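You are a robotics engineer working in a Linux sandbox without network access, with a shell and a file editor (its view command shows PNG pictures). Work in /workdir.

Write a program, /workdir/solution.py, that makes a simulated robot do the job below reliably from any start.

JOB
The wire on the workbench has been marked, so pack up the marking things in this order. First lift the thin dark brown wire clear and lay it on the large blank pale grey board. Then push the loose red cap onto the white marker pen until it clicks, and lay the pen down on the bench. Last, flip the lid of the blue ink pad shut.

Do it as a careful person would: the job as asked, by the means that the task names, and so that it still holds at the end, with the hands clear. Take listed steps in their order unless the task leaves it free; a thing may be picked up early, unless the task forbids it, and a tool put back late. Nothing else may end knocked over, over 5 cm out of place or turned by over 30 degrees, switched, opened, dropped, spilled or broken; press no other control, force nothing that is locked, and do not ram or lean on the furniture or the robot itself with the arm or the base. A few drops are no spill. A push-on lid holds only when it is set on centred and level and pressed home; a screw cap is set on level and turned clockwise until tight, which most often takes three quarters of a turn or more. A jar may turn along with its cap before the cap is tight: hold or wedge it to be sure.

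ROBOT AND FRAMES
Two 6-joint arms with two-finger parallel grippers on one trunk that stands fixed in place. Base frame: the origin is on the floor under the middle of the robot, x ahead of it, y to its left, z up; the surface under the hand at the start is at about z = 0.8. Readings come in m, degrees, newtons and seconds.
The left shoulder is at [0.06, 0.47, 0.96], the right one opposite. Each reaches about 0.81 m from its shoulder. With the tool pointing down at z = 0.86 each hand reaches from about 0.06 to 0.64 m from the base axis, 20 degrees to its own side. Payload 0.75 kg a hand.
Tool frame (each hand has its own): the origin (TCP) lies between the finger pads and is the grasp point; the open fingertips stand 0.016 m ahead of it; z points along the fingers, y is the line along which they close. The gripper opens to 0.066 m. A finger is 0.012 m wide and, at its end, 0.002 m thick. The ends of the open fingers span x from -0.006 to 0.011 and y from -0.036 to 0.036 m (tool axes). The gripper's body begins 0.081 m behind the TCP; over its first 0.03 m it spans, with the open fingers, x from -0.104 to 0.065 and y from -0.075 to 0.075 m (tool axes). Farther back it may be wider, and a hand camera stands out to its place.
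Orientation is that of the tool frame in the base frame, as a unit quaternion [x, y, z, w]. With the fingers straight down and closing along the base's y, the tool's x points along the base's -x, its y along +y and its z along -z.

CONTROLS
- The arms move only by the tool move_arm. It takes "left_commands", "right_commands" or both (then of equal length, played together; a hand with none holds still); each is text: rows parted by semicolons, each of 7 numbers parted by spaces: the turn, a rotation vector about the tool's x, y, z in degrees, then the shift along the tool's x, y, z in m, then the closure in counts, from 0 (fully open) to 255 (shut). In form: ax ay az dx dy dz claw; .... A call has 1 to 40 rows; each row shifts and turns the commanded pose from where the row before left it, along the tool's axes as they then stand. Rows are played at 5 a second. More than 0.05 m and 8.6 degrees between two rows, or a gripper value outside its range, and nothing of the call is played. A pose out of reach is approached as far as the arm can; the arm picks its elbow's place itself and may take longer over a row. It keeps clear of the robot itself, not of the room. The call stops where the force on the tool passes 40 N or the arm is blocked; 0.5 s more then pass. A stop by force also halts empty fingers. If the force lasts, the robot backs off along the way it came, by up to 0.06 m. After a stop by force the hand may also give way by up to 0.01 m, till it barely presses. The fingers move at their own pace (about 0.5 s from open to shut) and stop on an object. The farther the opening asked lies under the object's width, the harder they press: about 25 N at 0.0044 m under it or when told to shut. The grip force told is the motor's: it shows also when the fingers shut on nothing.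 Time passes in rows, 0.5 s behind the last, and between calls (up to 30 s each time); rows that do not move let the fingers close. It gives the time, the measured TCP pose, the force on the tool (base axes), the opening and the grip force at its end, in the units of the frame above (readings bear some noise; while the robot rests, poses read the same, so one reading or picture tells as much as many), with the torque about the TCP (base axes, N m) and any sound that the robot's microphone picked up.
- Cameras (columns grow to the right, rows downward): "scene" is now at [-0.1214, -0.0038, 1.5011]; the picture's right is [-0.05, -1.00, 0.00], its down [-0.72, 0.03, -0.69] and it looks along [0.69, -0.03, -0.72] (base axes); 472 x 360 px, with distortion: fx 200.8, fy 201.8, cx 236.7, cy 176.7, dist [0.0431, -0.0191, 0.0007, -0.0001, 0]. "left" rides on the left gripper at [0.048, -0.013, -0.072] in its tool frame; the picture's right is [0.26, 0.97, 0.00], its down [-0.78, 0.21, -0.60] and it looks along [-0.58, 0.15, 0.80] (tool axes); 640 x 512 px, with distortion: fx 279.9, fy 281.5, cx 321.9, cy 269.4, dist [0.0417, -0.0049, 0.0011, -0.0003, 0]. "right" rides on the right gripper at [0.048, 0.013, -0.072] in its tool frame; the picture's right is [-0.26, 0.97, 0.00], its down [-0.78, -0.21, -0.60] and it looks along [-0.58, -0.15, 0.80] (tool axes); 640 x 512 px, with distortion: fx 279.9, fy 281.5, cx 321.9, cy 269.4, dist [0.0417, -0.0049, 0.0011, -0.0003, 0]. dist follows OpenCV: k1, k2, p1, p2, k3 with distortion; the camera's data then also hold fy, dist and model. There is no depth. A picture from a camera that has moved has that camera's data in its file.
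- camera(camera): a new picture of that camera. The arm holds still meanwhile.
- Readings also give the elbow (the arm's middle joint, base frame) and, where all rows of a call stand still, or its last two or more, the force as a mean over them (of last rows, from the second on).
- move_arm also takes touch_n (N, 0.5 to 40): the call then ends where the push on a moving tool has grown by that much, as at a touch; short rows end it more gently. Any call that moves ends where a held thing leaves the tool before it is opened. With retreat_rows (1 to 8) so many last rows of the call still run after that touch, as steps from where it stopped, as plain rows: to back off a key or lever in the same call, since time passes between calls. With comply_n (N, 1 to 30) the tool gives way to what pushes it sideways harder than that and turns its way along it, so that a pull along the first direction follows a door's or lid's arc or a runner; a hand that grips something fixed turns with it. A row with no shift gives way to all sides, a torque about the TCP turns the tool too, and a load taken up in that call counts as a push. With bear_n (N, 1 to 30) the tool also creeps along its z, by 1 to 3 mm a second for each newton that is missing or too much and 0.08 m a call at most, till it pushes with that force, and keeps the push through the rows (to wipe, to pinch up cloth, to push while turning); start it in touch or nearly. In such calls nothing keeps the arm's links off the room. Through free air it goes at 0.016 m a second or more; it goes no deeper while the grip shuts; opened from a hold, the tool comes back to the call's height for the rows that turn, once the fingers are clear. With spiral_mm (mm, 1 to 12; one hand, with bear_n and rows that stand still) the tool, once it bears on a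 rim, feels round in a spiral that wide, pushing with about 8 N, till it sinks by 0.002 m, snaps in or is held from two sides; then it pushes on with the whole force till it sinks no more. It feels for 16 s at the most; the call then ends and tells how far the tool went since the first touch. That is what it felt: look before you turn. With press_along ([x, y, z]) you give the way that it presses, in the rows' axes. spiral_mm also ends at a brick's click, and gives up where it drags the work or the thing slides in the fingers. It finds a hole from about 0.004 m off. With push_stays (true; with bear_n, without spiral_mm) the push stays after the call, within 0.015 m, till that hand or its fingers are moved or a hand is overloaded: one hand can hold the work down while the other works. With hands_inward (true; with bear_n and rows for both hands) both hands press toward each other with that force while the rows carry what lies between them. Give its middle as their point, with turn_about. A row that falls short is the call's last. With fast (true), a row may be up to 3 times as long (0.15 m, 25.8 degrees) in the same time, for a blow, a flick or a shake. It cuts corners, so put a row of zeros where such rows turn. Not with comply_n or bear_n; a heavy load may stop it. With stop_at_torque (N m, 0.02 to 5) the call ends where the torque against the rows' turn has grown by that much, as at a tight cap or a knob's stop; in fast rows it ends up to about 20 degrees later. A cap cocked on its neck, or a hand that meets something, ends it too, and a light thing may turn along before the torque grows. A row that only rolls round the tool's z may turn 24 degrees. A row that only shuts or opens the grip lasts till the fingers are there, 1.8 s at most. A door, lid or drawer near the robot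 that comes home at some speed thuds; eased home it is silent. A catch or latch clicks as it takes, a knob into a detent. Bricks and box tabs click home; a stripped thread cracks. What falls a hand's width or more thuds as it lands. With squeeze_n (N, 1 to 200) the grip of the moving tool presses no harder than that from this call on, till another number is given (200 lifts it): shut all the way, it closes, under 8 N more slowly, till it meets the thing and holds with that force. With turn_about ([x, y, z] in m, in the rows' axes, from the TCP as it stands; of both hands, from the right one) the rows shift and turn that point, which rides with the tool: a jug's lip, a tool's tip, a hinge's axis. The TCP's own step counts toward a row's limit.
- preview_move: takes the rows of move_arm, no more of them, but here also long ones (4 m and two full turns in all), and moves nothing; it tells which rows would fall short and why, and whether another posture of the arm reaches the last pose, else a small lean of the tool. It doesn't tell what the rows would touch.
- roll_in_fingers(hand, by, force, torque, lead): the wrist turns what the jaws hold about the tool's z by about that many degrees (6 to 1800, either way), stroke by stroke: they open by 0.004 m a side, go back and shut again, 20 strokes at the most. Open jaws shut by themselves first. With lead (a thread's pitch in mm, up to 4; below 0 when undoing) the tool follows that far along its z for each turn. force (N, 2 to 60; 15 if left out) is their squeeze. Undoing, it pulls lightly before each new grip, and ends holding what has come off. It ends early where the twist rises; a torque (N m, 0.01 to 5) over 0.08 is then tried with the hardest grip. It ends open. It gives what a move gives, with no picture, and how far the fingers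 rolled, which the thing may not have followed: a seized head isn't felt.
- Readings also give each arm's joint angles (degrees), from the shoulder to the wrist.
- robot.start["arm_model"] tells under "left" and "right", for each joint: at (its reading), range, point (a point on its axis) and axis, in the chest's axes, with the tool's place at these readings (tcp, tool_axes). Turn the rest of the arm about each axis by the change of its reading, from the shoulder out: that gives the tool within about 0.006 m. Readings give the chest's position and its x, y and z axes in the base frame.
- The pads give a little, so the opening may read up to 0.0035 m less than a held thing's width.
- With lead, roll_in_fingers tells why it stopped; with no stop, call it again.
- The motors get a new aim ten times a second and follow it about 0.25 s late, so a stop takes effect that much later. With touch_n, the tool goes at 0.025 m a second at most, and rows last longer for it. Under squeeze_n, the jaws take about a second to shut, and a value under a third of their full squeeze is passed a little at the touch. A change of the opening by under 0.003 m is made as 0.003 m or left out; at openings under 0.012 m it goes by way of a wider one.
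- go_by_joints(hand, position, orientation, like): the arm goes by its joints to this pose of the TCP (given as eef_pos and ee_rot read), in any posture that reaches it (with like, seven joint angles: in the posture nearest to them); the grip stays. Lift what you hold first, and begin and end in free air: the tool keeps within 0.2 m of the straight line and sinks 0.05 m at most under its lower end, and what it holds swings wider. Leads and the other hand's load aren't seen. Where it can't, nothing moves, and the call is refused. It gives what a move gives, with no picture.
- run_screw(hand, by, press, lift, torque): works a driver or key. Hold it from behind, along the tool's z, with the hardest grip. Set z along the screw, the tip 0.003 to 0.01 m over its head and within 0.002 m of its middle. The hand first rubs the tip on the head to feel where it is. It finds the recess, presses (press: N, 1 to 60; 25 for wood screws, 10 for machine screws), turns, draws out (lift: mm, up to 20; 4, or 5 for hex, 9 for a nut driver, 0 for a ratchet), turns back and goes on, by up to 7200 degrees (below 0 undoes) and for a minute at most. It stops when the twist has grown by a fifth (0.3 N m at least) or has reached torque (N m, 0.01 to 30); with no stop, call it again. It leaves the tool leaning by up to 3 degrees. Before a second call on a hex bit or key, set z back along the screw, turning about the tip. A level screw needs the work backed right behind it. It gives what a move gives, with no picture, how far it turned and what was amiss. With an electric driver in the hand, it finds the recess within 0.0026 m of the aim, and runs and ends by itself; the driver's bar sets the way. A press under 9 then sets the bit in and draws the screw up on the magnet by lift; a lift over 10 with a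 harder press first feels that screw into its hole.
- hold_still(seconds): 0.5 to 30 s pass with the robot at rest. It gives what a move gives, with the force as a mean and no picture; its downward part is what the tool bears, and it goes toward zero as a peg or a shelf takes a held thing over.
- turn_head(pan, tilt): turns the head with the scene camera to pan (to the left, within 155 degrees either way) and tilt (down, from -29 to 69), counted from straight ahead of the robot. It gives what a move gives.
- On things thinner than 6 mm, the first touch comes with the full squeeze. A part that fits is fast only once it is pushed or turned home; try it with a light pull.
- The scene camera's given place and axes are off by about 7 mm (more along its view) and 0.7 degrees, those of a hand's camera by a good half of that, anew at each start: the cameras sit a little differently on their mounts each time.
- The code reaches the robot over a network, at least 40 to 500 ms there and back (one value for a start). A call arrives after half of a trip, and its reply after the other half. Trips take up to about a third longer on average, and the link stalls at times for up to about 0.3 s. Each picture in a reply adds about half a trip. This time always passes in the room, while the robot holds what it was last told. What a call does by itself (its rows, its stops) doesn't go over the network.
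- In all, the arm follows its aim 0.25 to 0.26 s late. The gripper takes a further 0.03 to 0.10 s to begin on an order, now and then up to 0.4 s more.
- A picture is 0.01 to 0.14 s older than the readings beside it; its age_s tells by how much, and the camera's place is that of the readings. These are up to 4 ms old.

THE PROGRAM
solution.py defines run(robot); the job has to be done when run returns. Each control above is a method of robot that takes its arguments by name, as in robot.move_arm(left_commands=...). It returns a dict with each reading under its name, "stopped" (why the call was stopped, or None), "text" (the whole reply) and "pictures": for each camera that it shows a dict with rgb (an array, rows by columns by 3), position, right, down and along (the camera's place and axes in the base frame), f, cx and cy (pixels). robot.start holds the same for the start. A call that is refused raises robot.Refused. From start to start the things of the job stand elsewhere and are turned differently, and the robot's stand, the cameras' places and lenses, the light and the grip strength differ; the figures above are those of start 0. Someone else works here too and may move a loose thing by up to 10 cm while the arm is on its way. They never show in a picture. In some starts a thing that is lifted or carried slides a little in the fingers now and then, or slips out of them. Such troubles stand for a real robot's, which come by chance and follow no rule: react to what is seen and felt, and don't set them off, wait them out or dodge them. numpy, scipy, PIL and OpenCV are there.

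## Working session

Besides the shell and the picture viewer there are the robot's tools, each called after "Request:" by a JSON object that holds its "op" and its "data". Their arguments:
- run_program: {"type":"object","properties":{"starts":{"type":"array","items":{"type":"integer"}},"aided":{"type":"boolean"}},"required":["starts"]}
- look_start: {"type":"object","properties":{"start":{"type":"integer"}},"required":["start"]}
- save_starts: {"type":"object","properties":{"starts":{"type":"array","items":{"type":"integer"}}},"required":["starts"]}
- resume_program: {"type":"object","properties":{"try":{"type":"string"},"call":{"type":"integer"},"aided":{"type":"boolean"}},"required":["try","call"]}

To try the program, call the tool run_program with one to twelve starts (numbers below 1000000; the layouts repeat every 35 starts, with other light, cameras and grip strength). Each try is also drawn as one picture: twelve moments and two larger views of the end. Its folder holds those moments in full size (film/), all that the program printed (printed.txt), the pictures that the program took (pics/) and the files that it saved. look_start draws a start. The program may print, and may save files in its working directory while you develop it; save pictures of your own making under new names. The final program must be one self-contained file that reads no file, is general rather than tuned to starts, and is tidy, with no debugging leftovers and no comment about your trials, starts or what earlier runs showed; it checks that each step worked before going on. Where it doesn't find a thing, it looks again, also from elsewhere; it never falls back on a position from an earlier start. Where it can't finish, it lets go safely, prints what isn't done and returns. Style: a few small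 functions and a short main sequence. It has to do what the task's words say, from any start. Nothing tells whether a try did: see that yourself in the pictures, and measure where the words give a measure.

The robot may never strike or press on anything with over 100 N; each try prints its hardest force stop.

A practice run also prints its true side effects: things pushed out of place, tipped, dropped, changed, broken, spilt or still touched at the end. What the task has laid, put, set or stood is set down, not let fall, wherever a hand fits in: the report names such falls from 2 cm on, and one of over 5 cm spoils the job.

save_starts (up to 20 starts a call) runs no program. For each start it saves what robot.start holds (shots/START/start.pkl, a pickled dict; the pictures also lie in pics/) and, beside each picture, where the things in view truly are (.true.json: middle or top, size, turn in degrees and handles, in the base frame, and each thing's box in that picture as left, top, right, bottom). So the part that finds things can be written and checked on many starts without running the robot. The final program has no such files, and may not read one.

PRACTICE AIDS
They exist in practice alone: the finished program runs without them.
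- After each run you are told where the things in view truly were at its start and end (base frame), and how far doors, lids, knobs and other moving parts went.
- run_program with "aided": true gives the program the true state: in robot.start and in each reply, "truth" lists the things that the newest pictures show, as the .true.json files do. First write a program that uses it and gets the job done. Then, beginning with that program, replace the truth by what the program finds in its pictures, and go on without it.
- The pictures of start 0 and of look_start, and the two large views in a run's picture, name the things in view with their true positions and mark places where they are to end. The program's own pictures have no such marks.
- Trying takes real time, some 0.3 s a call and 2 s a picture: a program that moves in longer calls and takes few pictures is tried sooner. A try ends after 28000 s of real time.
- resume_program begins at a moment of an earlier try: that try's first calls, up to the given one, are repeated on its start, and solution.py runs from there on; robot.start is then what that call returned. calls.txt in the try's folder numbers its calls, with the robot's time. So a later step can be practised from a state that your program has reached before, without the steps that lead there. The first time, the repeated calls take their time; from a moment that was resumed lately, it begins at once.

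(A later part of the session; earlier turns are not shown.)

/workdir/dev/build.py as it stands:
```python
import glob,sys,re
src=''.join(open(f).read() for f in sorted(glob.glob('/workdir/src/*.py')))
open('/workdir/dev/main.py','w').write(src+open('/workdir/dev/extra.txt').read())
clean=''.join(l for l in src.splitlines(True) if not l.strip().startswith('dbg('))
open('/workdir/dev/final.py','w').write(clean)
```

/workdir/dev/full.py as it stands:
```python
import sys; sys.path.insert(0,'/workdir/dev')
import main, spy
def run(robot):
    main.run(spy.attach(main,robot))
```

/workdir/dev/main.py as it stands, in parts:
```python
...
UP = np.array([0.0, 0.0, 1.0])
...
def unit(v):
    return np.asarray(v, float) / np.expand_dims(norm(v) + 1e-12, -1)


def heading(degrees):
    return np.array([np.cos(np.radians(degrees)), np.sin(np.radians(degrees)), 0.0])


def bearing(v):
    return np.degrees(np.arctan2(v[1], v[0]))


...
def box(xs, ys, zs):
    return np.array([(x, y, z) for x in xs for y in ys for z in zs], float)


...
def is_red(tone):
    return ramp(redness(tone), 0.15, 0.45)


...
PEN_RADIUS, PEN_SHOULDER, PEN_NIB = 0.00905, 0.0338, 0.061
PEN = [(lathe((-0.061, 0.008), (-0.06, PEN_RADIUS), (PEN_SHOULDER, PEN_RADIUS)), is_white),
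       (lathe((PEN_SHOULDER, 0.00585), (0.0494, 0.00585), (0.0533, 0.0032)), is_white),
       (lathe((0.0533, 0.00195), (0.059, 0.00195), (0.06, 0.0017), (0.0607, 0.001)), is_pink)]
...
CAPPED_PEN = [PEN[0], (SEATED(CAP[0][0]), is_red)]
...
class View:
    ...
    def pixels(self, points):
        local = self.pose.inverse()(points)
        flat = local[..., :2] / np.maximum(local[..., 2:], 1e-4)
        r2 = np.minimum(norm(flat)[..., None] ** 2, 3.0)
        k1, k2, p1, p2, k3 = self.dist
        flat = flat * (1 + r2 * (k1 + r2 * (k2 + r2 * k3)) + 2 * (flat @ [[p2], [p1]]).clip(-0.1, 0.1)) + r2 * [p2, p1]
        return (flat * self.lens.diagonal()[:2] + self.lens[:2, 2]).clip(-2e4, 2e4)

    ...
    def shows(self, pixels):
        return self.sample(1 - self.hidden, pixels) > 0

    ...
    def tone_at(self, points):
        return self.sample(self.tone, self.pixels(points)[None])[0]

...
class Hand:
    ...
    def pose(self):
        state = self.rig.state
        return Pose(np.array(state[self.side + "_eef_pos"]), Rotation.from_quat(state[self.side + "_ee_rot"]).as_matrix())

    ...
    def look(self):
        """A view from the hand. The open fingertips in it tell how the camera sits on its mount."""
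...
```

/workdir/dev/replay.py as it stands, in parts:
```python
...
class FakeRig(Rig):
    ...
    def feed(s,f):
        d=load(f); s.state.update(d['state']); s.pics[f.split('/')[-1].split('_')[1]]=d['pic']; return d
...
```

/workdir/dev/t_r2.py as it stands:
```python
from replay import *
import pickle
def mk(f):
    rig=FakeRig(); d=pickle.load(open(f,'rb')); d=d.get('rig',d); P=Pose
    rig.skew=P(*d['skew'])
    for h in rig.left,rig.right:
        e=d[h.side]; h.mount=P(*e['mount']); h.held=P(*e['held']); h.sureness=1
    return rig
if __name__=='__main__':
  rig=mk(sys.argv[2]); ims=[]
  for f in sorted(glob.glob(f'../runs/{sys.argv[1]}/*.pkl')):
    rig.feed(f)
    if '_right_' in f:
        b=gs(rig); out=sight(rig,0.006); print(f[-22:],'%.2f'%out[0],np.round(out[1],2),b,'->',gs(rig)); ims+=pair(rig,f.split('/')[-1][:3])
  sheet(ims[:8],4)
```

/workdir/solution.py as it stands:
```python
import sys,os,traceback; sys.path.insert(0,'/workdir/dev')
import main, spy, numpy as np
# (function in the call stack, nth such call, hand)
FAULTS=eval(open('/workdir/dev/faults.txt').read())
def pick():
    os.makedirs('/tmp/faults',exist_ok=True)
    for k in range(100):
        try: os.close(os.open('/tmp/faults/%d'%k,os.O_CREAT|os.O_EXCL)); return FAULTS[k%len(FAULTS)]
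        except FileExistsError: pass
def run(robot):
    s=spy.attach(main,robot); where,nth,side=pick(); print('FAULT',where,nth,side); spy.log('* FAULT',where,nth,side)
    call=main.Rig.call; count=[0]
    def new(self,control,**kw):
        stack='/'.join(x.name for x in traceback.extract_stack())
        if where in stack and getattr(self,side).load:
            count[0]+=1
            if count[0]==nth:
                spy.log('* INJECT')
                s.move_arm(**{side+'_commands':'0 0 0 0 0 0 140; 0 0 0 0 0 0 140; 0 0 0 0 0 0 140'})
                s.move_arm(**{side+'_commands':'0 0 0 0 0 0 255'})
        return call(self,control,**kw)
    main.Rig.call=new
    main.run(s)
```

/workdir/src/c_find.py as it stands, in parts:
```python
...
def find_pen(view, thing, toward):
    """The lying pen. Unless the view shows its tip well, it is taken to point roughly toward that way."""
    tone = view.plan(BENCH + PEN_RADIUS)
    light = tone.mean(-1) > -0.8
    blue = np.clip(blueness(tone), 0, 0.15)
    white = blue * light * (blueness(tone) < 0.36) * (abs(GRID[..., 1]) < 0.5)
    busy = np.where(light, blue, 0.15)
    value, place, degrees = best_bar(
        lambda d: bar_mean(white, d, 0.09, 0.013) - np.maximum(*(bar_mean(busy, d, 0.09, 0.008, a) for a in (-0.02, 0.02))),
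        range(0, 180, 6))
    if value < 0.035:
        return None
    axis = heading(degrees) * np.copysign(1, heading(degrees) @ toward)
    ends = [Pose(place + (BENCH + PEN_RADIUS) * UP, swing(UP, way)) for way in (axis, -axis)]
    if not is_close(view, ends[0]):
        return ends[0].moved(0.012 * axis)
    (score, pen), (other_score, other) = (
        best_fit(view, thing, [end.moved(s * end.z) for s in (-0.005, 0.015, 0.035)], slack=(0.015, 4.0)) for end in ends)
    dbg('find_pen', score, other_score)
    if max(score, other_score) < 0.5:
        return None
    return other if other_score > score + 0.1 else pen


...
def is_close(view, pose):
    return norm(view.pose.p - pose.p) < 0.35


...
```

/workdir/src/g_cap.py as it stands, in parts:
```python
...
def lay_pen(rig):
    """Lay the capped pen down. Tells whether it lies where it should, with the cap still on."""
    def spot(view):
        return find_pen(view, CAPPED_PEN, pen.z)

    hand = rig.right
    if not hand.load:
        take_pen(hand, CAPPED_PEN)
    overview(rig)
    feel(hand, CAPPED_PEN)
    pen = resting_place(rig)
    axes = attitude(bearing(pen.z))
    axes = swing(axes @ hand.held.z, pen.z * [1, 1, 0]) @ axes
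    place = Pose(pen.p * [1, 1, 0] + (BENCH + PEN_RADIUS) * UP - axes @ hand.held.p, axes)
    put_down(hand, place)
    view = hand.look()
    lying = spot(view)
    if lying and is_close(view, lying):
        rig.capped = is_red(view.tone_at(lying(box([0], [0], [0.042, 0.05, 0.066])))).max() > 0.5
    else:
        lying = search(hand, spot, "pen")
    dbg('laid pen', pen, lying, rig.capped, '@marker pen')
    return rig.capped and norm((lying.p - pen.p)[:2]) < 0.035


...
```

```bash
cd /workdir; python3 - <<'E'
import re
p='src/c_find.py'; s=open(p).read()
s=s.replace("""    return other if other_score > score + 0.1 else pen
""","""    tip_shows = view.shows(view.pixels(other([[PEN_NIB * UP]]))).all()
    return other if tip_shows and other_score > score + 0.1 else pen


def is_capped(view, pen):
    \"\"\"Whether there is red, wider than the nib, at either end of the lying pen.\"\"\"
    line = pen(box([0], [0], np.linspace(-0.1, 0.1, 41)))
    across = unit(np.cross(pen.z, view.pose.p - pen.p))
    return np.min([is_red(view.tone_at(line + k * across)) for k in (-0.004, 0.004)], axis=0).max() > 0.5
""")
open(p,'w').write(s)
p='src/g_cap.py'; s=open(p).read()
s=s.replace("""        rig.capped = is_red(view.tone_at(lying(box([0], [0], [0.042, 0.05, 0.066])))).max() > 0.5
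""","""        rig.capped = is_capped(view, lying)
""")
open(p,'w').write(s)
E
python3 dev/build.py
cat > dev/t_end.py <<'E'
from t_r2 import *
for r in sorted(glob.glob('../runs/02[125]_*')):
    out=[]
    fs=sorted(glob.glob(r+'/*.pkl'))
    for f in [f for f in fs if 'right_lay_pen' in f]:
        rig=mk(f); rig.feed(f); v=rig.right.look(); p=find_pen(v,CAPPED_PEN,heading(180))
        out.append(p and (is_close(v,p),round(bearing(p.z)),is_capped(v,p)))
    un=[]
    for f in [f for f in fs if 'right_home_in' in f][:2]:
        rig=mk(f); rig.feed(f); v=rig.right.look(); p=find_pen(v,PEN,heading(180))
        un.append(p and (is_close(v,p),round(bearing(p.z)),is_capped(v,p)))
    print(r[8:],out,un)
E
cd dev; python3 t_end.py 2>&1 | sed 's/np\.//g'
```

```text
021_start45 [] [(True_, 178, False_), (True_, 178, False_)]
021_start51 [] [(True_, 179, False_), (True_, 180, False_)]
021_start76 [] [(True_, 180, False_), (True_, -179, False_)]
021_start77 [] [(True_, 179, False_), (True_, 179, False_)]
022_start105 [(True_, 180, True_)] [(True_, 180, False_), (True_, -180, False_)]
022_start106 [(True_, -178, True_)] [(True_, -178, False_), (True_, -177, False_)]
022_start108 [(True_, -177, True_)] [(True_, -176, False_), (True_, -175, False_)]
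022_start110 [(True_, 177, True_)] [(True_, 177, False_), (True_, 177, False_)]
022_start113 [(True_, 174, True_)] [(True_, 175, False_), (True_, 175, False_)]
022_start114 [(True_, 177, True_)] [(True_, 177, False_), (True_, 176, False_)]
022_start116 [(True_, -179, True_)] [(True_, -179, False_), (True_, -179, False_)]
022_start117 [(True_, 179, True_)] [(True_, 179, False_), (True_, 179, False_)]
025_start123 [] []
025_start124 [] []
025_start125 [] []
025_start126 [] []
025_start127 [] []
025_start128 [] []
025_start141 [] []
025_start152 [] []
```

```bash
cd /workdir; cp dev/full.py solution.py
```

```text
(no output)
```

Request:
{"op": "run_program", "data": {"starts": [188,189,192,199,201,202,204,205,206,207,208,209]}}

```text
start 188: the program ran to its end; ended at 211 s after 152 calls; force stops 0; side effects: none; picture: runs/026_start188/film.png
truly, at the start (base frame, m): brown wire middle [0.524, -0.032, 0.803]; blank backing board middle [0.415, 0.315, 0.801], turned 115.0 degrees; marker pen middle [0.299, -0.18, 0.809], turned -90.0 degrees; ink pad lid middle [0.631, -0.331, 0.84], turned to 110.1 degrees (shut 0.0, open 179.0); marker cap middle [0.33, -0.05, 0.82], turned -90.0 degrees; staple gun middle [0.426, -0.466, 0.811], turned -73.0 degrees; staple gun lever middle [0.382, -0.468, 0.811], turned to -0.0 degrees (shut 0.0, open 26.0); ink pad middle [0.58, -0.312, 0.807], turned -110.0 degrees; magazine catch middle [0.456, -0.529, 0.811], turned to -0.0 degrees (shut 0.0, open 28.0)
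truly, at the end (base frame, m): brown wire middle [0.4, 0.329, 0.806]; blank backing board middle [0.408, 0.312, 0.801], turned 116.0 degrees; marker pen middle [0.331, -0.181, 0.809], turned -91.0 degrees; ink pad lid middle [0.575, -0.312, 0.814], turned to -0.0 degrees (shut 0.0, open 179.0); staple gun lever middle [0.382, -0.468, 0.811], turned to -0.0 degrees (shut 0.0, open 26.0); staple gun middle [0.426, -0.466, 0.811], turned -73.0 degrees; magazine catch middle [0.456, -0.529, 0.811], turned to -0.0 degrees (shut 0.0, open 28.0); staple magazine middle [0.462, -0.486, 0.811], slid to 0.0003 (shut 0.0, open 0.09); packing tape roll middle [0.411, -0.638, 0.799], turned -90.0 degrees; board offcut middle [0.419, -0.593, 0.776], turned -90.0 degrees; board offcut middle [0.493, -0.483, 0.801], turned -90.0 degrees; marker cap middle [0.277, -0.18, 0.809], turned 89.0 degrees; staple box middle [0.563, -0.618, 0.789], turned 179.0 degrees; ink pad middle [0.575, -0.312, 0.807], turned -112.0 degrees; foam board strip middle [0.463, -0.773, 0.777], turned -37.0 degrees; foam board strip middle [0.457, -0.789, 0.782], turned -37.0 degrees
truly, parts that move: ink pad lid turns from 0 (shut) to 179 (open) degrees: 110.1 at the start, -0 to 110.1 on the way, -0 at the end; staple gun lever turns from 0 (shut) to 26 (open) degrees: -0 at the start, -0 to -0 on the way, -0 at the end; magazine catch turns from 0 (shut) to 28 (open) degrees: -0 at the start, -0 to -0 on the way, -0 at the end; staple magazine slides from 0 (shut) to 90 (open) mm: 0.3 at the start, 0.3 to 0.3 on the way, 0.3 at the end

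start 189: the program ran to its end; ended at 205 s after 149 calls; force stops 0; side effects: none; picture: runs/026_start189/film.png
truly, at the start (base frame, m): brown wire middle [0.524, -0.082, 0.803]; blank backing board middle [0.612, 0.223, 0.801], turned -18.0 degrees; marker pen middle [0.299, -0.23, 0.809], turned -90.0 degrees; ink pad lid middle [0.575, -0.337, 0.84], turned to 110.1 degrees (shut 0.0, open 179.0); marker cap middle [0.33, -0.1, 0.82], turned -90.0 degrees; staple gun middle [0.426, -0.516, 0.811], turned -73.0 degrees; ink pad middle [0.521, -0.337, 0.807], turned -90.0 degrees; staple gun lever middle [0.382, -0.518, 0.811], turned to -0.0 degrees (shut 0.0, open 26.0); staple magazine middle [0.462, -0.536, 0.811], slid to 0.0003 (shut 0.0, open 0.09); magazine catch middle [0.456, -0.579, 0.811], turned to -0.0 degrees (shut 0.0, open 28.0)
truly, at the end (base frame, m): brown wire middle [0.588, 0.21, 0.806]; blank backing board middle [0.612, 0.223, 0.801], turned -18.0 degrees; marker pen middle [0.325, -0.232, 0.809], turned -90.0 degrees; ink pad lid middle [0.511, -0.338, 0.814], turned to -0.0 degrees (shut 0.0, open 179.0); staple gun lever middle [0.382, -0.518, 0.811], turned to -0.0 degrees (shut 0.0, open 26.0); staple gun middle [0.426, -0.516, 0.811], turned -73.0 degrees; staple magazine middle [0.462, -0.536, 0.811], slid to 0.0003 (shut 0.0, open 0.09); magazine catch middle [0.456, -0.579, 0.811], turned to -0.0 degrees (shut 0.0, open 28.0); board offcut middle [0.493, -0.533, 0.801], turned -90.0 degrees; board offcut middle [0.419, -0.643, 0.776], turned -90.0 degrees; packing tape roll middle [0.411, -0.688, 0.799], turned -90.0 degrees; marker cap middle [0.271, -0.232, 0.809], turned 90.0 degrees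; moulding chip middle [0.458, -0.675, 0.777], turned -90.0 degrees; ink pad middle [0.511, -0.338, 0.807], turned -93.0 degrees; staple box middle [0.563, -0.668, 0.789], turned 179.0 degrees; foam board strip middle [0.463, -0.823, 0.777], turned -37.0 degrees
truly, parts that move: ink pad lid turns from 0 (shut) to 179 (open) degrees: 110.1 at the start, -0 to 110.1 on the way, -0 at the end; staple gun lever turns from 0 (shut) to 26 (open) degrees: -0 at the start, -0 to -0 on the way, -0 at the end; staple magazine slides from 0 (shut) to 90 (open) mm: 0.3 at the start, 0.3 to 0.3 on the way, 0.3 at the end; magazine catch turns from 0 (shut) to 28 (open) degrees: -0 at the start, -0 to -0 on the way, -0 at the end

start 192: the program ran to its end; ended at 213 s after 153 calls; force stops 0; side effects: none; picture: runs/026_start192/film.png
truly, at the start (base frame, m): brown wire middle [0.524, -0.082, 0.803]; blank backing board middle [0.592, 0.222, 0.801], turned 24.0 degrees; marker pen middle [0.299, -0.23, 0.809], turned -90.0 degrees; ink pad lid middle [0.519, -0.288, 0.84], turned to 110.1 degrees (shut 0.0, open 179.0); marker cap middle [0.33, -0.1, 0.82], turned -90.0 degrees; staple gun middle [0.426, -0.516, 0.811], turned -73.0 degrees; staple gun lever middle [0.382, -0.518, 0.811], turned to -0.0 degrees (shut 0.0, open 26.0); ink pad middle [0.561, -0.323, 0.807], turned 50.0 degrees; staple magazine middle [0.462, -0.536, 0.811], slid to 0.0003 (shut 0.0, open 0.09); magazine catch middle [0.456, -0.579, 0.811], turned to -0.0 degrees (shut 0.0, open 28.0)
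truly, at the end (base frame, m): brown wire middle [0.585, 0.211, 0.806]; blank backing board middle [0.591, 0.222, 0.801], turned 24.0 degrees; marker pen middle [0.32, -0.228, 0.809], turned -90.0 degrees; ink pad lid middle [0.562, -0.325, 0.814], turned to -0.0 degrees (shut 0.0, open 179.0); staple gun lever middle [0.382, -0.518, 0.811], turned to -0.0 degrees (shut 0.0, open 26.0); staple gun middle [0.426, -0.516, 0.811], turned -73.0 degrees; staple magazine middle [0.462, -0.536, 0.811], slid to 0.0003 (shut 0.0, open 0.09); magazine catch middle [0.456, -0.579, 0.811], turned to -0.0 degrees (shut 0.0, open 28.0); board offcut middle [0.493, -0.533, 0.801], turned -90.0 degrees; board offcut middle [0.419, -0.643, 0.776], turned -90.0 degrees; packing tape roll middle [0.411, -0.688, 0.799], turned -90.0 degrees; marker cap middle [0.266, -0.228, 0.809], turned 90.0 degrees; moulding chip middle [0.458, -0.675, 0.777], turned -90.0 degrees; ink pad middle [0.562, -0.325, 0.807], turned 51.0 degrees; staple box middle [0.563, -0.668, 0.789], turned 179.0 degrees; foam board strip middle [0.463, -0.823, 0.777], turned -37.0 degrees
truly, parts that move: ink pad lid turns from 0 (shut) to 179 (open) degrees: 110.1 at the start, -0 to 110.1 on the way, -0 at the end; staple gun lever turns from 0 (shut) to 26 (open) degrees: -0 at the start, -0 to -0 on the way, -0 at the end; staple magazine slides from 0 (shut) to 90 (open) mm: 0.3 at the start, 0.3 to 0.3 on the way, 0.3 at the end; magazine catch turns from 0 (shut) to 28 (open) degrees: -0 at the start, -0 to -0 on the way, -0 at the end

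start 199: the program ran to its end; ended at 450 s after 340 calls; force stops 0; side effects: ink pad was pushed out of place; picture: runs/026_start199/film.png
truly, at the start (base frame, m): brown wire middle [0.524, -0.032, 0.803]; blank backing board middle [0.62, 0.275, 0.801], turned 39.0 degrees; marker pen middle [0.299, -0.18, 0.809], turned -90.0 degrees; ink pad lid middle [0.618, -0.298, 0.84], turned to 110.1 degrees (shut 0.0, open 179.0); marker cap middle [0.33, -0.05, 0.82], turned -90.0 degrees; staple gun middle [0.426, -0.466, 0.811], turned -73.0 degrees; staple gun lever middle [0.382, -0.468, 0.811], turned to -0.0 degrees (shut 0.0, open 26.0); ink pad middle [0.573, -0.329, 0.807], turned -55.0 degrees; staple magazine middle [0.462, -0.486, 0.811], slid to 0.0003 (shut 0.0, open 0.09); magazine catch middle [0.456, -0.529, 0.811], turned to -0.0 degrees (shut 0.0, open 28.0)
truly, at the end (base frame, m): brown wire middle [0.613, 0.236, 0.806]; blank backing board middle [0.626, 0.269, 0.801], turned 39.0 degrees; marker pen middle [0.325, -0.18, 0.809], turned -90.0 degrees; ink pad lid middle [0.513, -0.374, 0.803], turned to 179.0 degrees (shut 0.0, open 179.0); staple gun lever middle [0.371, -0.493, 0.811], turned to -0.0 degrees (shut 0.0, open 26.0); staple gun middle [0.411, -0.476, 0.811], turned -53.0 degrees; staple magazine middle [0.453, -0.482, 0.811], slid to 0.0003 (shut 0.0, open 0.09); magazine catch middle [0.462, -0.524, 0.811], turned to -0.0 degrees (shut 0.0, open 28.0); ink pad middle [0.455, -0.419, 0.807], turned -53.0 degrees; packing tape roll middle [0.411, -0.638, 0.799], turned -90.0 degrees; board offcut middle [0.419, -0.593, 0.776], turned -90.0 degrees; staple box middle [0.563, -0.618, 0.789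], turned 179.0 degrees; marker cap middle [0.271, -0.18, 0.809], turned 90.0 degrees; foam board strip middle [0.463, -0.773, 0.777], turned -37.0 degrees; foam board strip middle [0.457, -0.789, 0.782], turned -37.0 degrees; foam board strip middle [0.422, -0.81, 0.782], turned -37.0 degrees
truly, parts that move: ink pad lid turns from 0 (shut) to 179 (open) degrees: 110.1 at the start, 106.1 to 179 on the way, 179 at the end; staple gun lever turns from 0 (shut) to 26 (open) degrees: -0 at the start, -0 to -0 on the way, -0 at the end; staple magazine slides from 0 (shut) to 90 (open) mm: 0.3 at the start, 0.3 to 0.3 on the way, 0.3 at the end; magazine catch turns from 0 (shut) to 28 (open) degrees: -0 at the start, -0 to -0 on the way, -0 at the end
Stopped: it didn't work in six tries. Not done: shutting the ink pad.

start 201: the program ran to its end; ended at 485 s after 354 calls; force stops 0; side effects: none; picture: runs/026_start201/film.png
truly, at the start (base frame, m): brown wire middle [0.524, -0.082, 0.803]; blank backing board middle [0.417, 0.235, 0.801], turned 169.0 degrees; marker pen middle [0.299, -0.23, 0.809], turned -90.0 degrees; ink pad lid middle [0.364, -0.253, 0.84], turned to 110.1 degrees (shut 0.0, open 179.0); marker cap middle [0.33, -0.1, 0.82], turned -90.0 degrees; staple gun middle [0.426, -0.516, 0.811], turned -73.0 degrees; staple gun lever middle [0.382, -0.518, 0.811], turned to -0.0 degrees (shut 0.0, open 26.0); ink pad middle [0.418, -0.247, 0.807], turned 96.0 degrees; staple magazine middle [0.462, -0.536, 0.811], slid to 0.0003 (shut 0.0, open 0.09); magazine catch middle [0.456, -0.579, 0.811], turned to -0.0 degrees (shut 0.0, open 28.0); board offcut middle [0.419, -0.643, 0.776], turned -90.0 degrees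; packing tape roll middle [0.411, -0.688, 0.799], turned -90.0 degrees; moulding chip middle [0.458, -0.675, 0.777], turned -90.0 degrees; staple box middle [0.563, -0.668, 0.789], turned 179.0 degrees; moulding length middle [0.665, -0.599, 0.782], turned -1.0 degrees
truly, at the end (base frame, m): brown wire middle [0.403, 0.233, 0.806]; blank backing board middle [0.417, 0.241, 0.801], turned 169.0 degrees; marker pen middle [0.307, -0.229, 0.814], turned -69.0 degrees; ink pad lid middle [0.375, -0.255, 0.803], turned to 179.0 degrees (shut 0.0, open 179.0); staple gun lever middle [0.382, -0.518, 0.811], turned to -0.0 degrees (shut 0.0, open 26.0); staple gun middle [0.426, -0.516, 0.811], turned -73.0 degrees; staple magazine middle [0.462, -0.536, 0.811], slid to 0.0003 (shut 0.0, open 0.09); magazine catch middle [0.456, -0.579, 0.811], turned to -0.0 degrees (shut 0.0, open 28.0); board offcut middle [0.493, -0.533, 0.801], turned -90.0 degrees; board offcut middle [0.419, -0.643, 0.776], turned -90.0 degrees; packing tape roll middle [0.411, -0.688, 0.799], turned -90.0 degrees; marker cap middle [0.253, -0.229, 0.808], turned 94.0 degrees; moulding chip middle [0.458, -0.675, 0.777], turned -90.0 degrees; ink pad middle [0.447, -0.268, 0.807], turned 79.0 degrees; staple box middle [0.563, -0.668, 0.789], turned 179.0 degrees; foam board strip middle [0.463, -0.823, 0.777], turned -37.0 degrees
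truly, parts that move: ink pad lid turns from 0 (shut) to 179 (open) degrees: 110.1 at the start, 104.9 to 179 on the way, 179 at the end; staple gun lever turns from 0 (shut) to 26 (open) degrees: -0 at the start, -0 to -0 on the way, -0 at the end; staple magazine slides from 0 (shut) to 90 (open) mm: 0.3 at the start, 0.3 to 0.3 on the way, 0.3 at the end; magazine catch turns from 0 (shut) to 28 (open) degrees: -0 at the start, -0 to -0 on the way, -0 at the end
Stopped: it didn't work in six tries. Not done: shutting the ink pad.

start 202: the program ran to its end; ended at 208 s after 154 calls; force stops 0; side effects: none; picture: runs/026_start202/film.png
truly, at the start (base frame, m): brown wire middle [0.524, -0.032, 0.803]; blank backing board middle [0.562, 0.227, 0.801], turned -172.0 degrees; marker pen middle [0.299, -0.18, 0.809], turned -90.0 degrees; ink pad lid middle [0.446, -0.288, 0.84], turned to 110.1 degrees (shut 0.0, open 179.0); marker cap middle [0.33, -0.05, 0.82], turned -90.0 degrees; staple gun middle [0.426, -0.466, 0.811], turned -73.0 degrees; staple gun lever middle [0.382, -0.468, 0.811], turned to -0.0 degrees (shut 0.0, open 26.0); ink pad middle [0.454, -0.234, 0.807], turned 172.0 degrees; board offcut middle [0.493, -0.483, 0.801], turned -90.0 degrees; magazine catch middle [0.456, -0.529, 0.811], turned to -0.0 degrees (shut 0.0, open 28.0); board offcut middle [0.419, -0.593, 0.776], turned -90.0 degrees; packing tape roll middle [0.411, -0.638, 0.799], turned -90.0 degrees
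truly, at the end (base frame, m): brown wire middle [0.551, 0.226, 0.806]; blank backing board middle [0.56, 0.233, 0.801], turned -172.0 degrees; marker pen middle [0.315, -0.161, 0.809], turned -91.0 degrees; ink pad lid middle [0.453, -0.231, 0.814], turned to -0.0 degrees (shut 0.0, open 179.0); staple gun lever middle [0.382, -0.468, 0.811], turned to -0.0 degrees (shut 0.0, open 26.0); staple gun middle [0.426, -0.466, 0.811], turned -73.0 degrees; magazine catch middle [0.456, -0.529, 0.811], turned to -0.0 degrees (shut 0.0, open 28.0); staple magazine middle [0.462, -0.486, 0.811], slid to 0.0003 (shut 0.0, open 0.09); packing tape roll middle [0.411, -0.638, 0.799], turned -90.0 degrees; board offcut middle [0.419, -0.593, 0.776], turned -90.0 degrees; board offcut middle [0.493, -0.483, 0.801], turned -90.0 degrees; ink pad middle [0.453, -0.231, 0.807], turned 171.0 degrees; staple box middle [0.563, -0.618, 0.789], turned 179.0 degrees; marker cap middle [0.261, -0.16, 0.809], turned 89.0 degrees; foam board strip middle [0.463, -0.773, 0.777], turned -37.0 degrees; foam board strip middle [0.457, -0.789, 0.782], turned -37.0 degrees
truly, parts that move: ink pad lid turns from 0 (shut) to 179 (open) degrees: 110.1 at the start, -0 to 110.1 on the way, -0 at the end; staple gun lever turns from 0 (shut) to 26 (open) degrees: -0 at the start, -0 to -0 on the way, -0 at the end; magazine catch turns from 0 (shut) to 28 (open) degrees: -0 at the start, -0 to -0 on the way, -0 at the end; staple magazine slides from 0 (shut) to 90 (open) mm: 0.3 at the start, 0.3 to 0.3 on the way, 0.3 at the end

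start 204: the program ran to its end; ended at 236 s after 148 calls; force stops 0; side effects: none; picture: runs/026_start204/film.png
truly, at the start (base frame, m): brown wire middle [0.524, -0.032, 0.803]; blank backing board middle [0.557, 0.303, 0.801], turned -54.0 degrees; marker pen middle [0.299, -0.18, 0.809], turned -90.0 degrees; ink pad lid middle [0.491, -0.351, 0.84], turned to 110.1 degrees (shut 0.0, open 179.0); marker cap middle [0.33, -0.05, 0.82], turned -90.0 degrees; staple gun middle [0.426, -0.466, 0.811], turned -73.0 degrees; staple gun lever middle [0.382, -0.468, 0.811], turned to -0.0 degrees (shut 0.0, open 26.0); ink pad middle [0.545, -0.357, 0.807], turned 85.0 degrees; staple magazine middle [0.462, -0.486, 0.811], slid to 0.0003 (shut 0.0, open 0.09); magazine catch middle [0.456, -0.529, 0.811], turned to -0.0 degrees (shut 0.0, open 28.0); board offcut middle [0.419, -0.593, 0.776], turned -90.0 degrees; packing tape roll middle [0.411, -0.638, 0.799], turned -90.0 degrees; moulding chip middle [0.458, -0.625, 0.777], turned -90.0 degrees
truly, at the end (base frame, m): brown wire middle [0.549, 0.316, 0.806]; blank backing board middle [0.557, 0.303, 0.801], turned -54.0 degrees; marker pen middle [0.328, -0.181, 0.809], turned -90.0 degrees; ink pad lid middle [0.546, -0.357, 0.814], turned to -0.0 degrees (shut 0.0, open 179.0); staple gun lever middle [0.382, -0.468, 0.811], turned to -0.0 degrees (shut 0.0, open 26.0); staple gun middle [0.426, -0.466, 0.811], turned -73.0 degrees; magazine catch middle [0.456, -0.529, 0.811], turned to -0.0 degrees (shut 0.0, open 28.0); staple magazine middle [0.462, -0.486, 0.811], slid to 0.0003 (shut 0.0, open 0.09); packing tape roll middle [0.411, -0.638, 0.799], turned -90.0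 degrees; board offcut middle [0.419, -0.593, 0.776], turned -90.0 degrees; board offcut middle [0.493, -0.483, 0.801], turned -90.0 degrees; ink pad middle [0.546, -0.357, 0.807], turned 85.0 degrees; staple box middle [0.563, -0.618, 0.789], turned 179.0 degrees; marker cap middle [0.274, -0.181, 0.809], turned 90.0 degrees; foam board strip middle [0.463, -0.773, 0.777], turned -37.0 degrees; foam board strip middle [0.457, -0.789, 0.782], turned -37.0 degrees
truly, parts that move: ink pad lid turns from 0 (shut) to 179 (open) degrees: 110.1 at the start, -0 to 110.1 on the way, -0 at the end; staple gun lever turns from 0 (shut) to 26 (open) degrees: -0 at the start, -0 to -0 on the way, -0 at the end; staple magazine slides from 0 (shut) to 90 (open) mm: 0.3 at the start, 0.3 to 0.3 on the way, 0.3 at the end; magazine catch turns from 0 (shut) to 28 (open) degrees: -0 at the start, -0 to -0 on the way, -0 at the end

start 205: the program ran to its end; ended at 190 s after 150 calls; force stops 0; side effects: none; picture: runs/026_start205/film.png
truly, at the start (base frame, m): brown wire middle [0.524, -0.032, 0.803]; blank backing board middle [0.443, 0.31, 0.801], turned -55.0 degrees; marker pen middle [0.299, -0.18, 0.809], turned -90.0 degrees; ink pad lid middle [0.559, -0.402, 0.84], turned to 110.1 degrees (shut 0.0, open 179.0); marker cap middle [0.33, -0.05, 0.82], turned -90.0 degrees; staple gun lever middle [0.382, -0.468, 0.811], turned to -0.0 degrees (shut 0.0, open 26.0); staple gun middle [0.426, -0.466, 0.811], turned -73.0 degrees; magazine catch middle [0.456, -0.529, 0.811], turned to -0.0 degrees (shut 0.0, open 28.0); board offcut middle [0.493, -0.483, 0.801], turned -90.0 degrees; ink pad middle [0.579, -0.351, 0.807], turned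 159.0 degrees; board offcut middle [0.419, -0.593, 0.776], turned -90.0 degrees; packing tape roll middle [0.411, -0.638, 0.799], turned -90.0 degrees; moulding chip middle [0.458, -0.625, 0.777], turned -90.0 degrees
truly, at the end (base frame, m): brown wire middle [0.433, 0.266, 0.806]; blank backing board middle [0.442, 0.31, 0.801], turned -55.0 degrees; marker pen middle [0.324, -0.179, 0.809], turned -91.0 degrees; ink pad lid middle [0.583, -0.332, 0.814], turned to -0.0 degrees (shut 0.0, open 179.0); staple gun lever middle [0.382, -0.468, 0.811], turned to -0.0 degrees (shut 0.0, open 26.0); staple gun middle [0.426, -0.466, 0.811], turned -73.0 degrees; magazine catch middle [0.456, -0.529, 0.811], turned to -0.0 degrees (shut 0.0, open 28.0); staple magazine middle [0.462, -0.486, 0.811], slid to 0.0003 (shut 0.0, open 0.09); packing tape roll middle [0.411, -0.638, 0.799], turned -90.0 degrees; board offcut middle [0.419, -0.593, 0.776], turned -90.0 degrees; board offcut middle [0.493, -0.483, 0.801], turned -90.0 degrees; staple box middle [0.563, -0.618, 0.789], turned 179.0 degrees; marker cap middle [0.27, -0.179, 0.809], turned 89.0 degrees; ink pad middle [0.583, -0.332, 0.807], turned 160.0 degrees; foam board strip middle [0.463, -0.773, 0.777], turned -37.0 degrees; foam board strip middle [0.457, -0.789, 0.782], turned -37.0 degrees
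truly, parts that move: ink pad lid turns from 0 (shut) to 179 (open) degrees: 110.1 at the start, -0 to 112.5 on the way, -0 at the end; staple gun lever turns from 0 (shut) to 26 (open) degrees: -0 at the start, -0 to -0 on the way, -0 at the end; magazine catch turns from 0 (shut) to 28 (open) degrees: -0 at the start, -0 to -0 on the way, -0 at the end; staple magazine slides from 0 (shut) to 90 (open) mm: 0.3 at the start, 0.3 to 0.3 on the way, 0.3 at the end

start 206: the program ran to its end; ended at 199 s after 157 calls; force stops 0; side effects: none; picture: runs/026_start206/film.png
truly, at the start (base frame, m): brown wire middle [0.524, 0.018, 0.803]; blank backing board middle [0.636, 0.311, 0.801], turned -130.0 degrees; marker pen middle [0.299, -0.13, 0.809], turned -90.0 degrees; ink pad lid middle [0.481, -0.133, 0.84], turned to 110.1 degrees (shut 0.0, open 179.0); marker cap middle [0.33, 0.0, 0.82], turned -90.0 degrees; ink pad middle [0.517, -0.173, 0.807], turned 42.0 degrees; staple gun middle [0.426, -0.416, 0.811], turned -73.0 degrees; staple gun lever middle [0.382, -0.418, 0.811], turned to -0.0 degrees (shut 0.0, open 26.0); magazine catch middle [0.456, -0.479, 0.811], turned to -0.0 degrees (shut 0.0, open 28.0); board offcut middle [0.419, -0.543, 0.776], turned -90.0 degrees
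truly, at the end (base frame, m): brown wire middle [0.632, 0.283, 0.806]; blank backing board middle [0.642, 0.306, 0.801], turned -129.0 degrees; marker pen middle [0.326, -0.131, 0.809], turned -90.0 degrees; ink pad lid middle [0.544, -0.197, 0.814], turned to -0.0 degrees (shut 0.0, open 179.0); staple gun lever middle [0.382, -0.418, 0.811], turned to -0.0 degrees (shut 0.0, open 26.0); staple gun middle [0.426, -0.416, 0.811], turned -73.0 degrees; packing tape roll middle [0.411, -0.588, 0.799], turned -90.0 degrees; magazine catch middle [0.456, -0.479, 0.811], turned to -0.0 degrees (shut 0.0, open 28.0); board offcut middle [0.419, -0.543, 0.776], turned -90.0 degrees; staple magazine middle [0.462, -0.436, 0.811], slid to 0.0003 (shut 0.0, open 0.09); board offcut middle [0.493, -0.433, 0.801], turned -90.0 degrees; staple box middle [0.563, -0.568, 0.789], turned 179.0 degrees; foam board strip middle [0.463, -0.723, 0.777], turned -37.0 degrees; foam board strip middle [0.422, -0.76, 0.782], turned -37.0 degrees; foam board strip middle [0.457, -0.739, 0.782], turned -37.0 degrees; foam board strip middle [0.443, -0.758, 0.777], turned -37.0 degrees
truly, parts that move: ink pad lid turns from 0 (shut) to 179 (open) degrees: 110.1 at the start, -0 to 113.5 on the way, -0 at the end; staple gun lever turns from 0 (shut) to 26 (open) degrees: -0 at the start, -0 to -0 on the way, -0 at the end; magazine catch turns from 0 (shut) to 28 (open) degrees: -0 at the start, -0 to -0 on the way, -0 at the end; staple magazine slides from 0 (shut) to 90 (open) mm: 0.3 at the start, 0.3 to 0.3 on the way, 0.3 at the end

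start 207: the program ran to its end; ended at 219 s after 150 calls; force stops 0; side effects: none; picture: runs/026_start207/film.png
truly, at the start (base frame, m): brown wire middle [0.574, -0.082, 0.803]; blank backing board middle [0.471, 0.191, 0.801], turned -82.0 degrees; marker pen middle [0.349, -0.23, 0.809], turned -90.0 degrees; ink pad lid middle [0.403, -0.406, 0.84], turned to 110.1 degrees (shut 0.0, open 179.0); marker cap middle [0.38, -0.1, 0.82], turned -90.0 degrees; ink pad middle [0.416, -0.353, 0.807], turned 166.0 degrees; staple gun lever middle [0.432, -0.518, 0.811], turned to -0.0 degrees (shut 0.0, open 26.0); staple gun middle [0.476, -0.516, 0.811], turned -73.0 degrees; board offcut middle [0.543, -0.533, 0.801], turned -90.0 degrees
truly, at the end (base frame, m): brown wire middle [0.461, 0.202, 0.806]; blank backing board middle [0.464, 0.191, 0.801], turned -82.0 degrees; marker pen middle [0.376, -0.23, 0.809], turned -90.0 degrees; ink pad lid middle [0.414, -0.35, 0.814], turned to -0.0 degrees (shut 0.0, open 179.0); staple gun lever middle [0.432, -0.518, 0.811], turned to -0.0 degrees (shut 0.0, open 26.0); staple gun middle [0.476, -0.516, 0.811], turned -73.0 degrees; ink pad middle [0.414, -0.35, 0.807], turned 166.0 degrees; staple magazine middle [0.512, -0.536, 0.811], slid to 0.0003 (shut 0.0, open 0.09); magazine catch middle [0.506, -0.579, 0.811], turned to -0.0 degrees (shut 0.0, open 28.0); board offcut middle [0.469, -0.643, 0.776], turned -90.0 degrees; marker cap middle [0.322, -0.23, 0.809], turned 90.0 degrees; board offcut middle [0.543, -0.533, 0.801], turned -90.0 degrees; packing tape roll middle [0.461, -0.688, 0.799], turned -90.0 degrees; moulding chip middle [0.508, -0.675, 0.777], turned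 -90.0 degrees; board offcut middle [0.137, -0.745, 0.701], turned -90.0 degrees; staple box middle [0.613, -0.668, 0.789], turned 179.0 degrees
truly, parts that move: ink pad lid turns from 0 (shut) to 179 (open) degrees: 110.1 at the start, -0 to 110.1 on the way, -0 at the end; staple gun lever turns from 0 (shut) to 26 (open) degrees: -0 at the start, -0 to -0 on the way, -0 at the end; staple magazine slides from 0 (shut) to 90 (open) mm: 0.3 at the start, 0.3 to 0.3 on the way, 0.3 at the end; magazine catch turns from 0 (shut) to 28 (open) degrees: -0 at the start, -0 to -0 on the way, -0 at the end

start 208: the program ran to its end; ended at 202 s after 151 calls; force stops 0; side effects: none; picture: runs/026_start208/film.png
truly, at the start (base frame, m): brown wire middle [0.524, -0.082, 0.803]; blank backing board middle [0.55, 0.233, 0.801], turned 23.0 degrees; marker pen middle [0.299, -0.23, 0.809], turned -90.0 degrees; ink pad lid middle [0.634, -0.298, 0.84], turned to 110.1 degrees (shut 0.0, open 179.0); marker cap middle [0.33, -0.1, 0.82], turned -90.0 degrees; staple gun middle [0.426, -0.516, 0.811], turned -73.0 degrees; staple gun lever middle [0.382, -0.518, 0.811], turned to -0.0 degrees (shut 0.0, open 26.0); ink pad middle [0.584, -0.275, 0.807], turned -114.0 degrees
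truly, at the end (base frame, m): brown wire middle [0.541, 0.223, 0.806]; blank backing board middle [0.55, 0.233, 0.801], turned 23.0 degrees; marker pen middle [0.326, -0.231, 0.809], turned -90.0 degrees; ink pad lid middle [0.579, -0.276, 0.814], turned to -0.0 degrees (shut 0.0, open 179.0); staple gun lever middle [0.382, -0.518, 0.811], turned to -0.0 degrees (shut 0.0, open 26.0); staple gun middle [0.426, -0.516, 0.811], turned -73.0 degrees; staple magazine middle [0.462, -0.536, 0.811], slid to 0.0003 (shut 0.0, open 0.09); magazine catch middle [0.456, -0.579, 0.811], turned to -0.0 degrees (shut 0.0, open 28.0); board offcut middle [0.493, -0.533, 0.801], turned -90.0 degrees; board offcut middle [0.419, -0.643, 0.776], turned -90.0 degrees; packing tape roll middle [0.411, -0.688, 0.799], turned -90.0 degrees; marker cap middle [0.272, -0.231, 0.809], turned 90.0 degrees; moulding chip middle [0.458, -0.675, 0.777], turned -90.0 degrees; staple box middle [0.563, -0.668, 0.789], turned 179.0 degrees; ink pad middle [0.579, -0.276, 0.807], turned -115.0 degrees; foam board strip middle [0.463, -0.823, 0.777], turned -37.0 degrees
truly, parts that move: ink pad lid turns from 0 (shut) to 179 (open) degrees: 110.1 at the start, -0 to 110.1 on the way, -0 at the end; staple gun lever turns from 0 (shut) to 26 (open) degrees: -0 at the start, -0 to -0 on the way, -0 at the end; magazine catch turns from 0 (shut) to 28 (open) degrees: -0 at the start, -0 to -0 on the way, -0 at the end; staple magazine slides from 0 (shut) to 90 (open) mm: 0.3 at the start, 0.3 to 0.3 on the way, 0.3 at the end

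start 209: the program ran to its end; ended at 204 s after 161 calls; force stops 0; side effects: none; picture: runs/026_start209/film.png
truly, at the start (base frame, m): brown wire middle [0.524, -0.032, 0.803]; blank backing board middle [0.42, 0.299, 0.801], turned 94.0 degrees; marker pen middle [0.299, -0.18, 0.809], turned -90.0 degrees; ink pad lid middle [0.454, -0.242, 0.84], turned to 110.1 degrees (shut 0.0, open 179.0); marker cap middle [0.33, -0.05, 0.82], turned -90.0 degrees; staple gun middle [0.426, -0.466, 0.811], turned -73.0 degrees; staple gun lever middle [0.382, -0.468, 0.811], turned to -0.0 degrees (shut 0.0, open 26.0); staple magazine middle [0.462, -0.486, 0.811], slid to 0.0003 (shut 0.0, open 0.09); magazine catch middle [0.456, -0.529, 0.811], turned to -0.0 degrees (shut 0.0, open 28.0); board offcut middle [0.493, -0.483, 0.801], turned -90.0 degrees; ink pad middle [0.454, -0.297, 0.807], turned 0.0 degrees; board offcut middle [0.419, -0.593, 0.776], turned -90.0 degrees; packing tape roll middle [0.411, -0.638, 0.799], turned -90.0 degrees; moulding chip middle [0.458, -0.625, 0.777], turned -90.0 degrees; staple box middle [0.563, -0.618, 0.789], turned 179.0 degrees; moulding length middle [0.665, -0.549, 0.782], turned -1.0 degrees
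truly, at the end (base frame, m): brown wire middle [0.427, 0.319, 0.806]; blank backing board middle [0.42, 0.299, 0.801], turned 94.0 degrees; marker pen middle [0.325, -0.18, 0.809], turned -90.0 degrees; ink pad lid middle [0.452, -0.298, 0.814], turned to -0.0 degrees (shut 0.0, open 179.0); staple gun lever middle [0.382, -0.468, 0.811], turned to -0.0 degrees (shut 0.0, open 26.0); staple gun middle [0.426, -0.466, 0.811], turned -73.0 degrees; magazine catch middle [0.456, -0.529, 0.811], turned to -0.0 degrees (shut 0.0, open 28.0); staple magazine middle [0.462, -0.486, 0.811], slid to 0.0003 (shut 0.0, open 0.09); packing tape roll middle [0.411, -0.638, 0.799], turned -90.0 degrees; board offcut middle [0.419, -0.593, 0.776], turned -90.0 degrees; board offcut middle [0.493, -0.483, 0.801], turned -90.0 degrees; ink pad middle [0.452, -0.298, 0.807], turned 0.0 degrees; staple box middle [0.563, -0.618, 0.789], turned 179.0 degrees; marker cap middle [0.271, -0.18, 0.809], turned 90.0 degrees; foam board strip middle [0.463, -0.773, 0.777], turned -37.0 degrees; foam board strip middle [0.457, -0.789, 0.782], turned -37.0 degrees
truly, parts that move: ink pad lid turns from 0 (shut) to 179 (open) degrees: 110.1 at the start, -0 to 110.1 on the way, -0 at the end; staple gun lever turns from 0 (shut) to 26 (open) degrees: -0 at the start, -0 to -0 on the way, -0 at the end; staple magazine slides from 0 (shut) to 90 (open) mm: 0.3 at the start, 0.3 to 0.3 on the way, 0.3 at the end; magazine catch turns from 0 (shut) to 28 (open) degrees: -0 at the start, -0 to -0 on the way, -0 at the end
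```

```bash
cd /workdir; python3 dev/summ.py 026; for s in 199 201 206 205; do echo == $s; awk '/shut_lid/{f=1} f' runs/026_start$s/log.txt | grep -v '^#.*travel' | head -44 | grep -E '\* (find_pad|stroke|tip|lid)|STOP' | cut -c1-190 | head -22; done
```

```text
026_start188 homes w2 c2 p2 l2 margin 0.0509 sights 5 slide 3 push 8/-25.6 12/-26.9 layp 1 lid 0.0195
026_start189 homes w2 c2 p2 l2 margin 0.0571 sights 4 slide 3 push 8/-25.9 12/-27.5 layp 1 lid 0.0152
026_start192 homes w2 c2 p2 l2 margin 0.0608 sights 4 slide 4 push 8/-25.9 layp 1 lid 0.0160
026_start199 homes w2 c2 p2 l14 margin 0.0455 sights 7 slide 7 push 8/-25.7 layp 1 lid 0.0019 0.0137 0.0016 0.0014 0.0016 0.0016
      printed: ["Stopped: it didn't work in six tries. Not done: shutting the ink pad."]
026_start201 homes w2 c2 p2 l12 margin 0.0455 sights 13 slide 11 push 8/-26.0 12/-26.1 16/-26.2 20/-31.6 8/-24.0 layp 1 lid 0.0129 0.0127 0.0126 0.0127 0.0127 0.0128
      printed: ["Stopped: it didn't work in six tries. Not done: shutting the ink pad."]
026_start202 homes w2 c2 p2 l2 margin 0.0578 sights 4 slide 4 push 8/-25.9 layp 1 lid 0.0157
026_start204 homes w2 c2 p2 l2 margin 0.0460 sights 4 slide 3 push 8/-25.4 12/-26.6 layp 1 lid 0.0162
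026_start205 homes w2 c2 p2 l2 margin 0.0226 sights 4 slide 3 push 8/-25.7 12/-26.7 layp 1 lid 0.0163
026_start206 homes w2 c2 p2 l2 margin 0.0546 sights 5 slide 4 push 8/-26.6 12/-28.3 layp 1 lid 0.0150
026_start207 homes w2 c2 p2 l2 margin 0.0586 sights 4 slide 4 push 8/-25.9 layp 1 lid 0.0157
026_start208 homes w2 c2 p2 l2 margin 0.0591 sights 4 slide 3 push 8/-25.2 12/-26.6 layp 1 lid 0.0183
026_start209 homes w2 c2 p2 l2 margin 0.0281 sights 4 slide 4 push 8/-26.4 layp 1 lid 0.0156
== 199
    * find_pad 0.8029 0.4927 [p[ 0.5699 -0.331   0.8   ] z[0. 0. 1.]] -52.0000 110 {} {}
    * find_pad 0.8029 0.4927 [p[ 0.5699 -0.331   0.8   ] z[0. 0. 1.]] -52.0000 110 {} {}
    * stroke 1.2098 [p[ 0.6565 -0.2609  0.8542] z[ 0.298  0.081 -0.951]] [ 20.  53.   0.  47.  -2.  62. 150.]
    * find_pad 0.9289 0.4319 [p[ 0.5727 -0.3262  0.8   ] z[0. 0. 1.]] -56.0000 110 {} {}
    * stroke 1.3950 [p[ 0.6634 -0.2629  0.8539] z[ 0.345  0.097 -0.934]] [ 19.  52.   0.  50.  -2.  58. 154.]
    * find_pad 0.9229 0.4009 [p[ 0.5723 -0.3281  0.8   ] z[0. 0. 1.]] -56.0000 110 {} {}
    * stroke 1.3755 [p[ 0.6629 -0.2647  0.8539] z[ 0.345  0.096 -0.934]] [ 19.  51.   0.  50.  -2.  57. 154.]
    * stroke 1.3755 [p[ 0.6629 -0.2647  0.8539] z[ 0.345  0.096 -0.934]] [ 19.  51.   0.  50.  -2.  57. 154.]
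    * tip [-0.0025  0.0547  0.0184]
    * tip [0.0012 0.0404 0.0444]
    * tip [-0.0001  0.0253  0.0518]
    * tip [-0.0008  0.0112  0.0575]
    * tip [ 0.0003 -0.0054  0.0591]
    * tip [-0.0014 -0.0214  0.0537]
    * tip [ 0.0009 -0.0357  0.0391]
    * tip [ 0.0007 -0.0459  0.024 ]
== 201
    * find_pad 0.5591 0.4483 [p[ 0.435  -0.2723  0.8   ] z[0. 0. 1.]] 32.0000 110 {} {}
    * find_pad 0.6391 0.4483 [p[ 0.435  -0.2723  0.8   ] z[0. 0. 1.]] 32.0000 110 {} {}
    * stroke 0.0000 [p[ 0.3736 -0.1739  0.855 ] z[ 0.  0. -1.]] [ 43.  24.   0.  98.   0.  59. 101.]
    * find_pad 0.7581 0.3489 [p[ 0.4304 -0.2761  0.8   ] z[0. 0. 1.]] -2.0000 110 {} {}
    * stroke 0.0000 [p[ 0.4344 -0.1602  0.855 ] z[ 0.  0. -1.]] [ 40.  33.   0.  82.  -0.  65. 132.]
    * find_pad 0.7518 0.4161 [p[ 0.4368 -0.2799  0.8   ] z[0. 0. 1.]] 2.0000 110 {} {}
    * stroke 0.0000 [p[ 0.4327 -0.164   0.855 ] z[ 0.  0. -1.]] [ 39.  32.   0.  83.  -0.  65. 127.]
    * stroke 0.0000 [p[ 0.4327 -0.164   0.855 ] z[ 0.  0. -1.]] [ 39.  32.   0.  83.  -0.  65. 127.]
    * tip [-0.0009  0.0562  0.021 ]
    * tip [0.0002 0.0399 0.0442]
    * tip [0.0004 0.0258 0.0517]
    * tip [-0.0003  0.0098  0.0569]
    * tip [ 0.0012 -0.0045  0.0581]
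    * tip [-0.0018 -0.0232  0.0514]
    * tip [ 0.0008 -0.0345  0.0438]
    * tip [ 0.004  -0.0443  0.031 ]
== 206
    * find_pad 0.7291 0.6087 [p[ 0.5093 -0.178   0.8   ] z[0. 0. 1.]] 26.0000 110 {} {}
    * find_pad 0.7291 0.6087 [p[ 0.5093 -0.178   0.8   ] z[0. 0. 1.]] 26.0000 110 {} {}
    * stroke 0.0225 [p[ 0.4578 -0.0742  0.855 ] z[ 0.044  0.029 -0.999]] [ 45.  46.   0.  57.  -1.  74. 109.]
    * find_pad 0.9274 0.4772 [p[ 0.5181 -0.1891  0.8   ] z[0. 0. 1.]] 40.0000 110 {} {}
    * stroke 0.0000 [p[ 0.4436 -0.1003  0.855 ] z[ 0.  0. -1.]] [44. 42.  0. 65. -0. 73. 94.]
    * find_pad 0.8634 0.3485 [p[ 0.5206 -0.1807  0.8   ] z[0. 0. 1.]] 46.0000 110 {} {}
    * stroke 0.0000 [p[ 0.4371 -0.1001  0.855 ] z[ 0.  0. -1.]] [44. 41.  0. 67.  0. 72. 88.]
    * stroke 0.0000 [p[ 0.4371 -0.1001  0.855 ] z[ 0.  0. -1.]] [44. 41.  0. 67.  0. 72. 88.]
    * tip [0.0046 0.0573 0.0583]
    * tip [0.002  0.0415 0.0472]
    * tip [-0.0004  0.0249  0.0493]
    * tip [-0.0013  0.0089  0.0526]
    * tip [ 0.0005 -0.0045  0.059 ]
    * tip [-0.0009 -0.0218  0.0535]
    * tip [ 0.0002 -0.0362  0.0382]
    * tip [ 0.0026 -0.046   0.0244]
== 205
    * find_pad 0.7550 0.4441 [p[ 0.5577 -0.3527  0.8   ] z[0. 0. 1.]] 160.0000 110 {} {}
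    * find_pad 0.7550 0.4441 [p[ 0.5577 -0.3527  0.8   ] z[0. 0. 1.]] 160.0000 110 {} {}
    * stroke 0.0000 [p[ 0.5181 -0.4617  0.855 ] z[ 0.  0. -1.]] [  1.  28.   0.  90.  -0.  62. -69.]
    * find_pad 0.9259 0.5191 [p[ 0.5786 -0.3457  0.8   ] z[0. 0. 1.]] 160.0000 110 {} {}
    * stroke 0.0000 [p[ 0.539  -0.4548  0.855 ] z[ 0.  0. -1.]] [  2.  32.   0.  84.  -0.  65. -68.]
    * find_pad 0.9132 0.3926 [p[ 0.5777 -0.3479  0.8   ] z[0. 0. 1.]] 162.0000 110 {} {}
    * stroke 0.0000 [p[ 0.5418 -0.4582  0.855 ] z[ 0.  0. -1.]] [  1.  32.   0.  83.  -0.  65. -71.]
    * stroke 0.0000 [p[ 0.5418 -0.4582  0.855 ] z[ 0.  0. -1.]] [  1.  32.   0.  83.  -0.  65. -71.]
    * tip [-0.0019  0.0572  0.0538]
    * tip [-0.0008  0.0418  0.0447]
    * tip [0.0009 0.0241 0.05  ]
    * tip [-0.001   0.0097  0.0555]
    * tip [-0.0004 -0.0042  0.0578]
    * tip [-0.0002 -0.0229  0.052 ]
    * tip [ 0.0011 -0.0353  0.0373]
    * tip [ 0.0004 -0.0441  0.0221]
```

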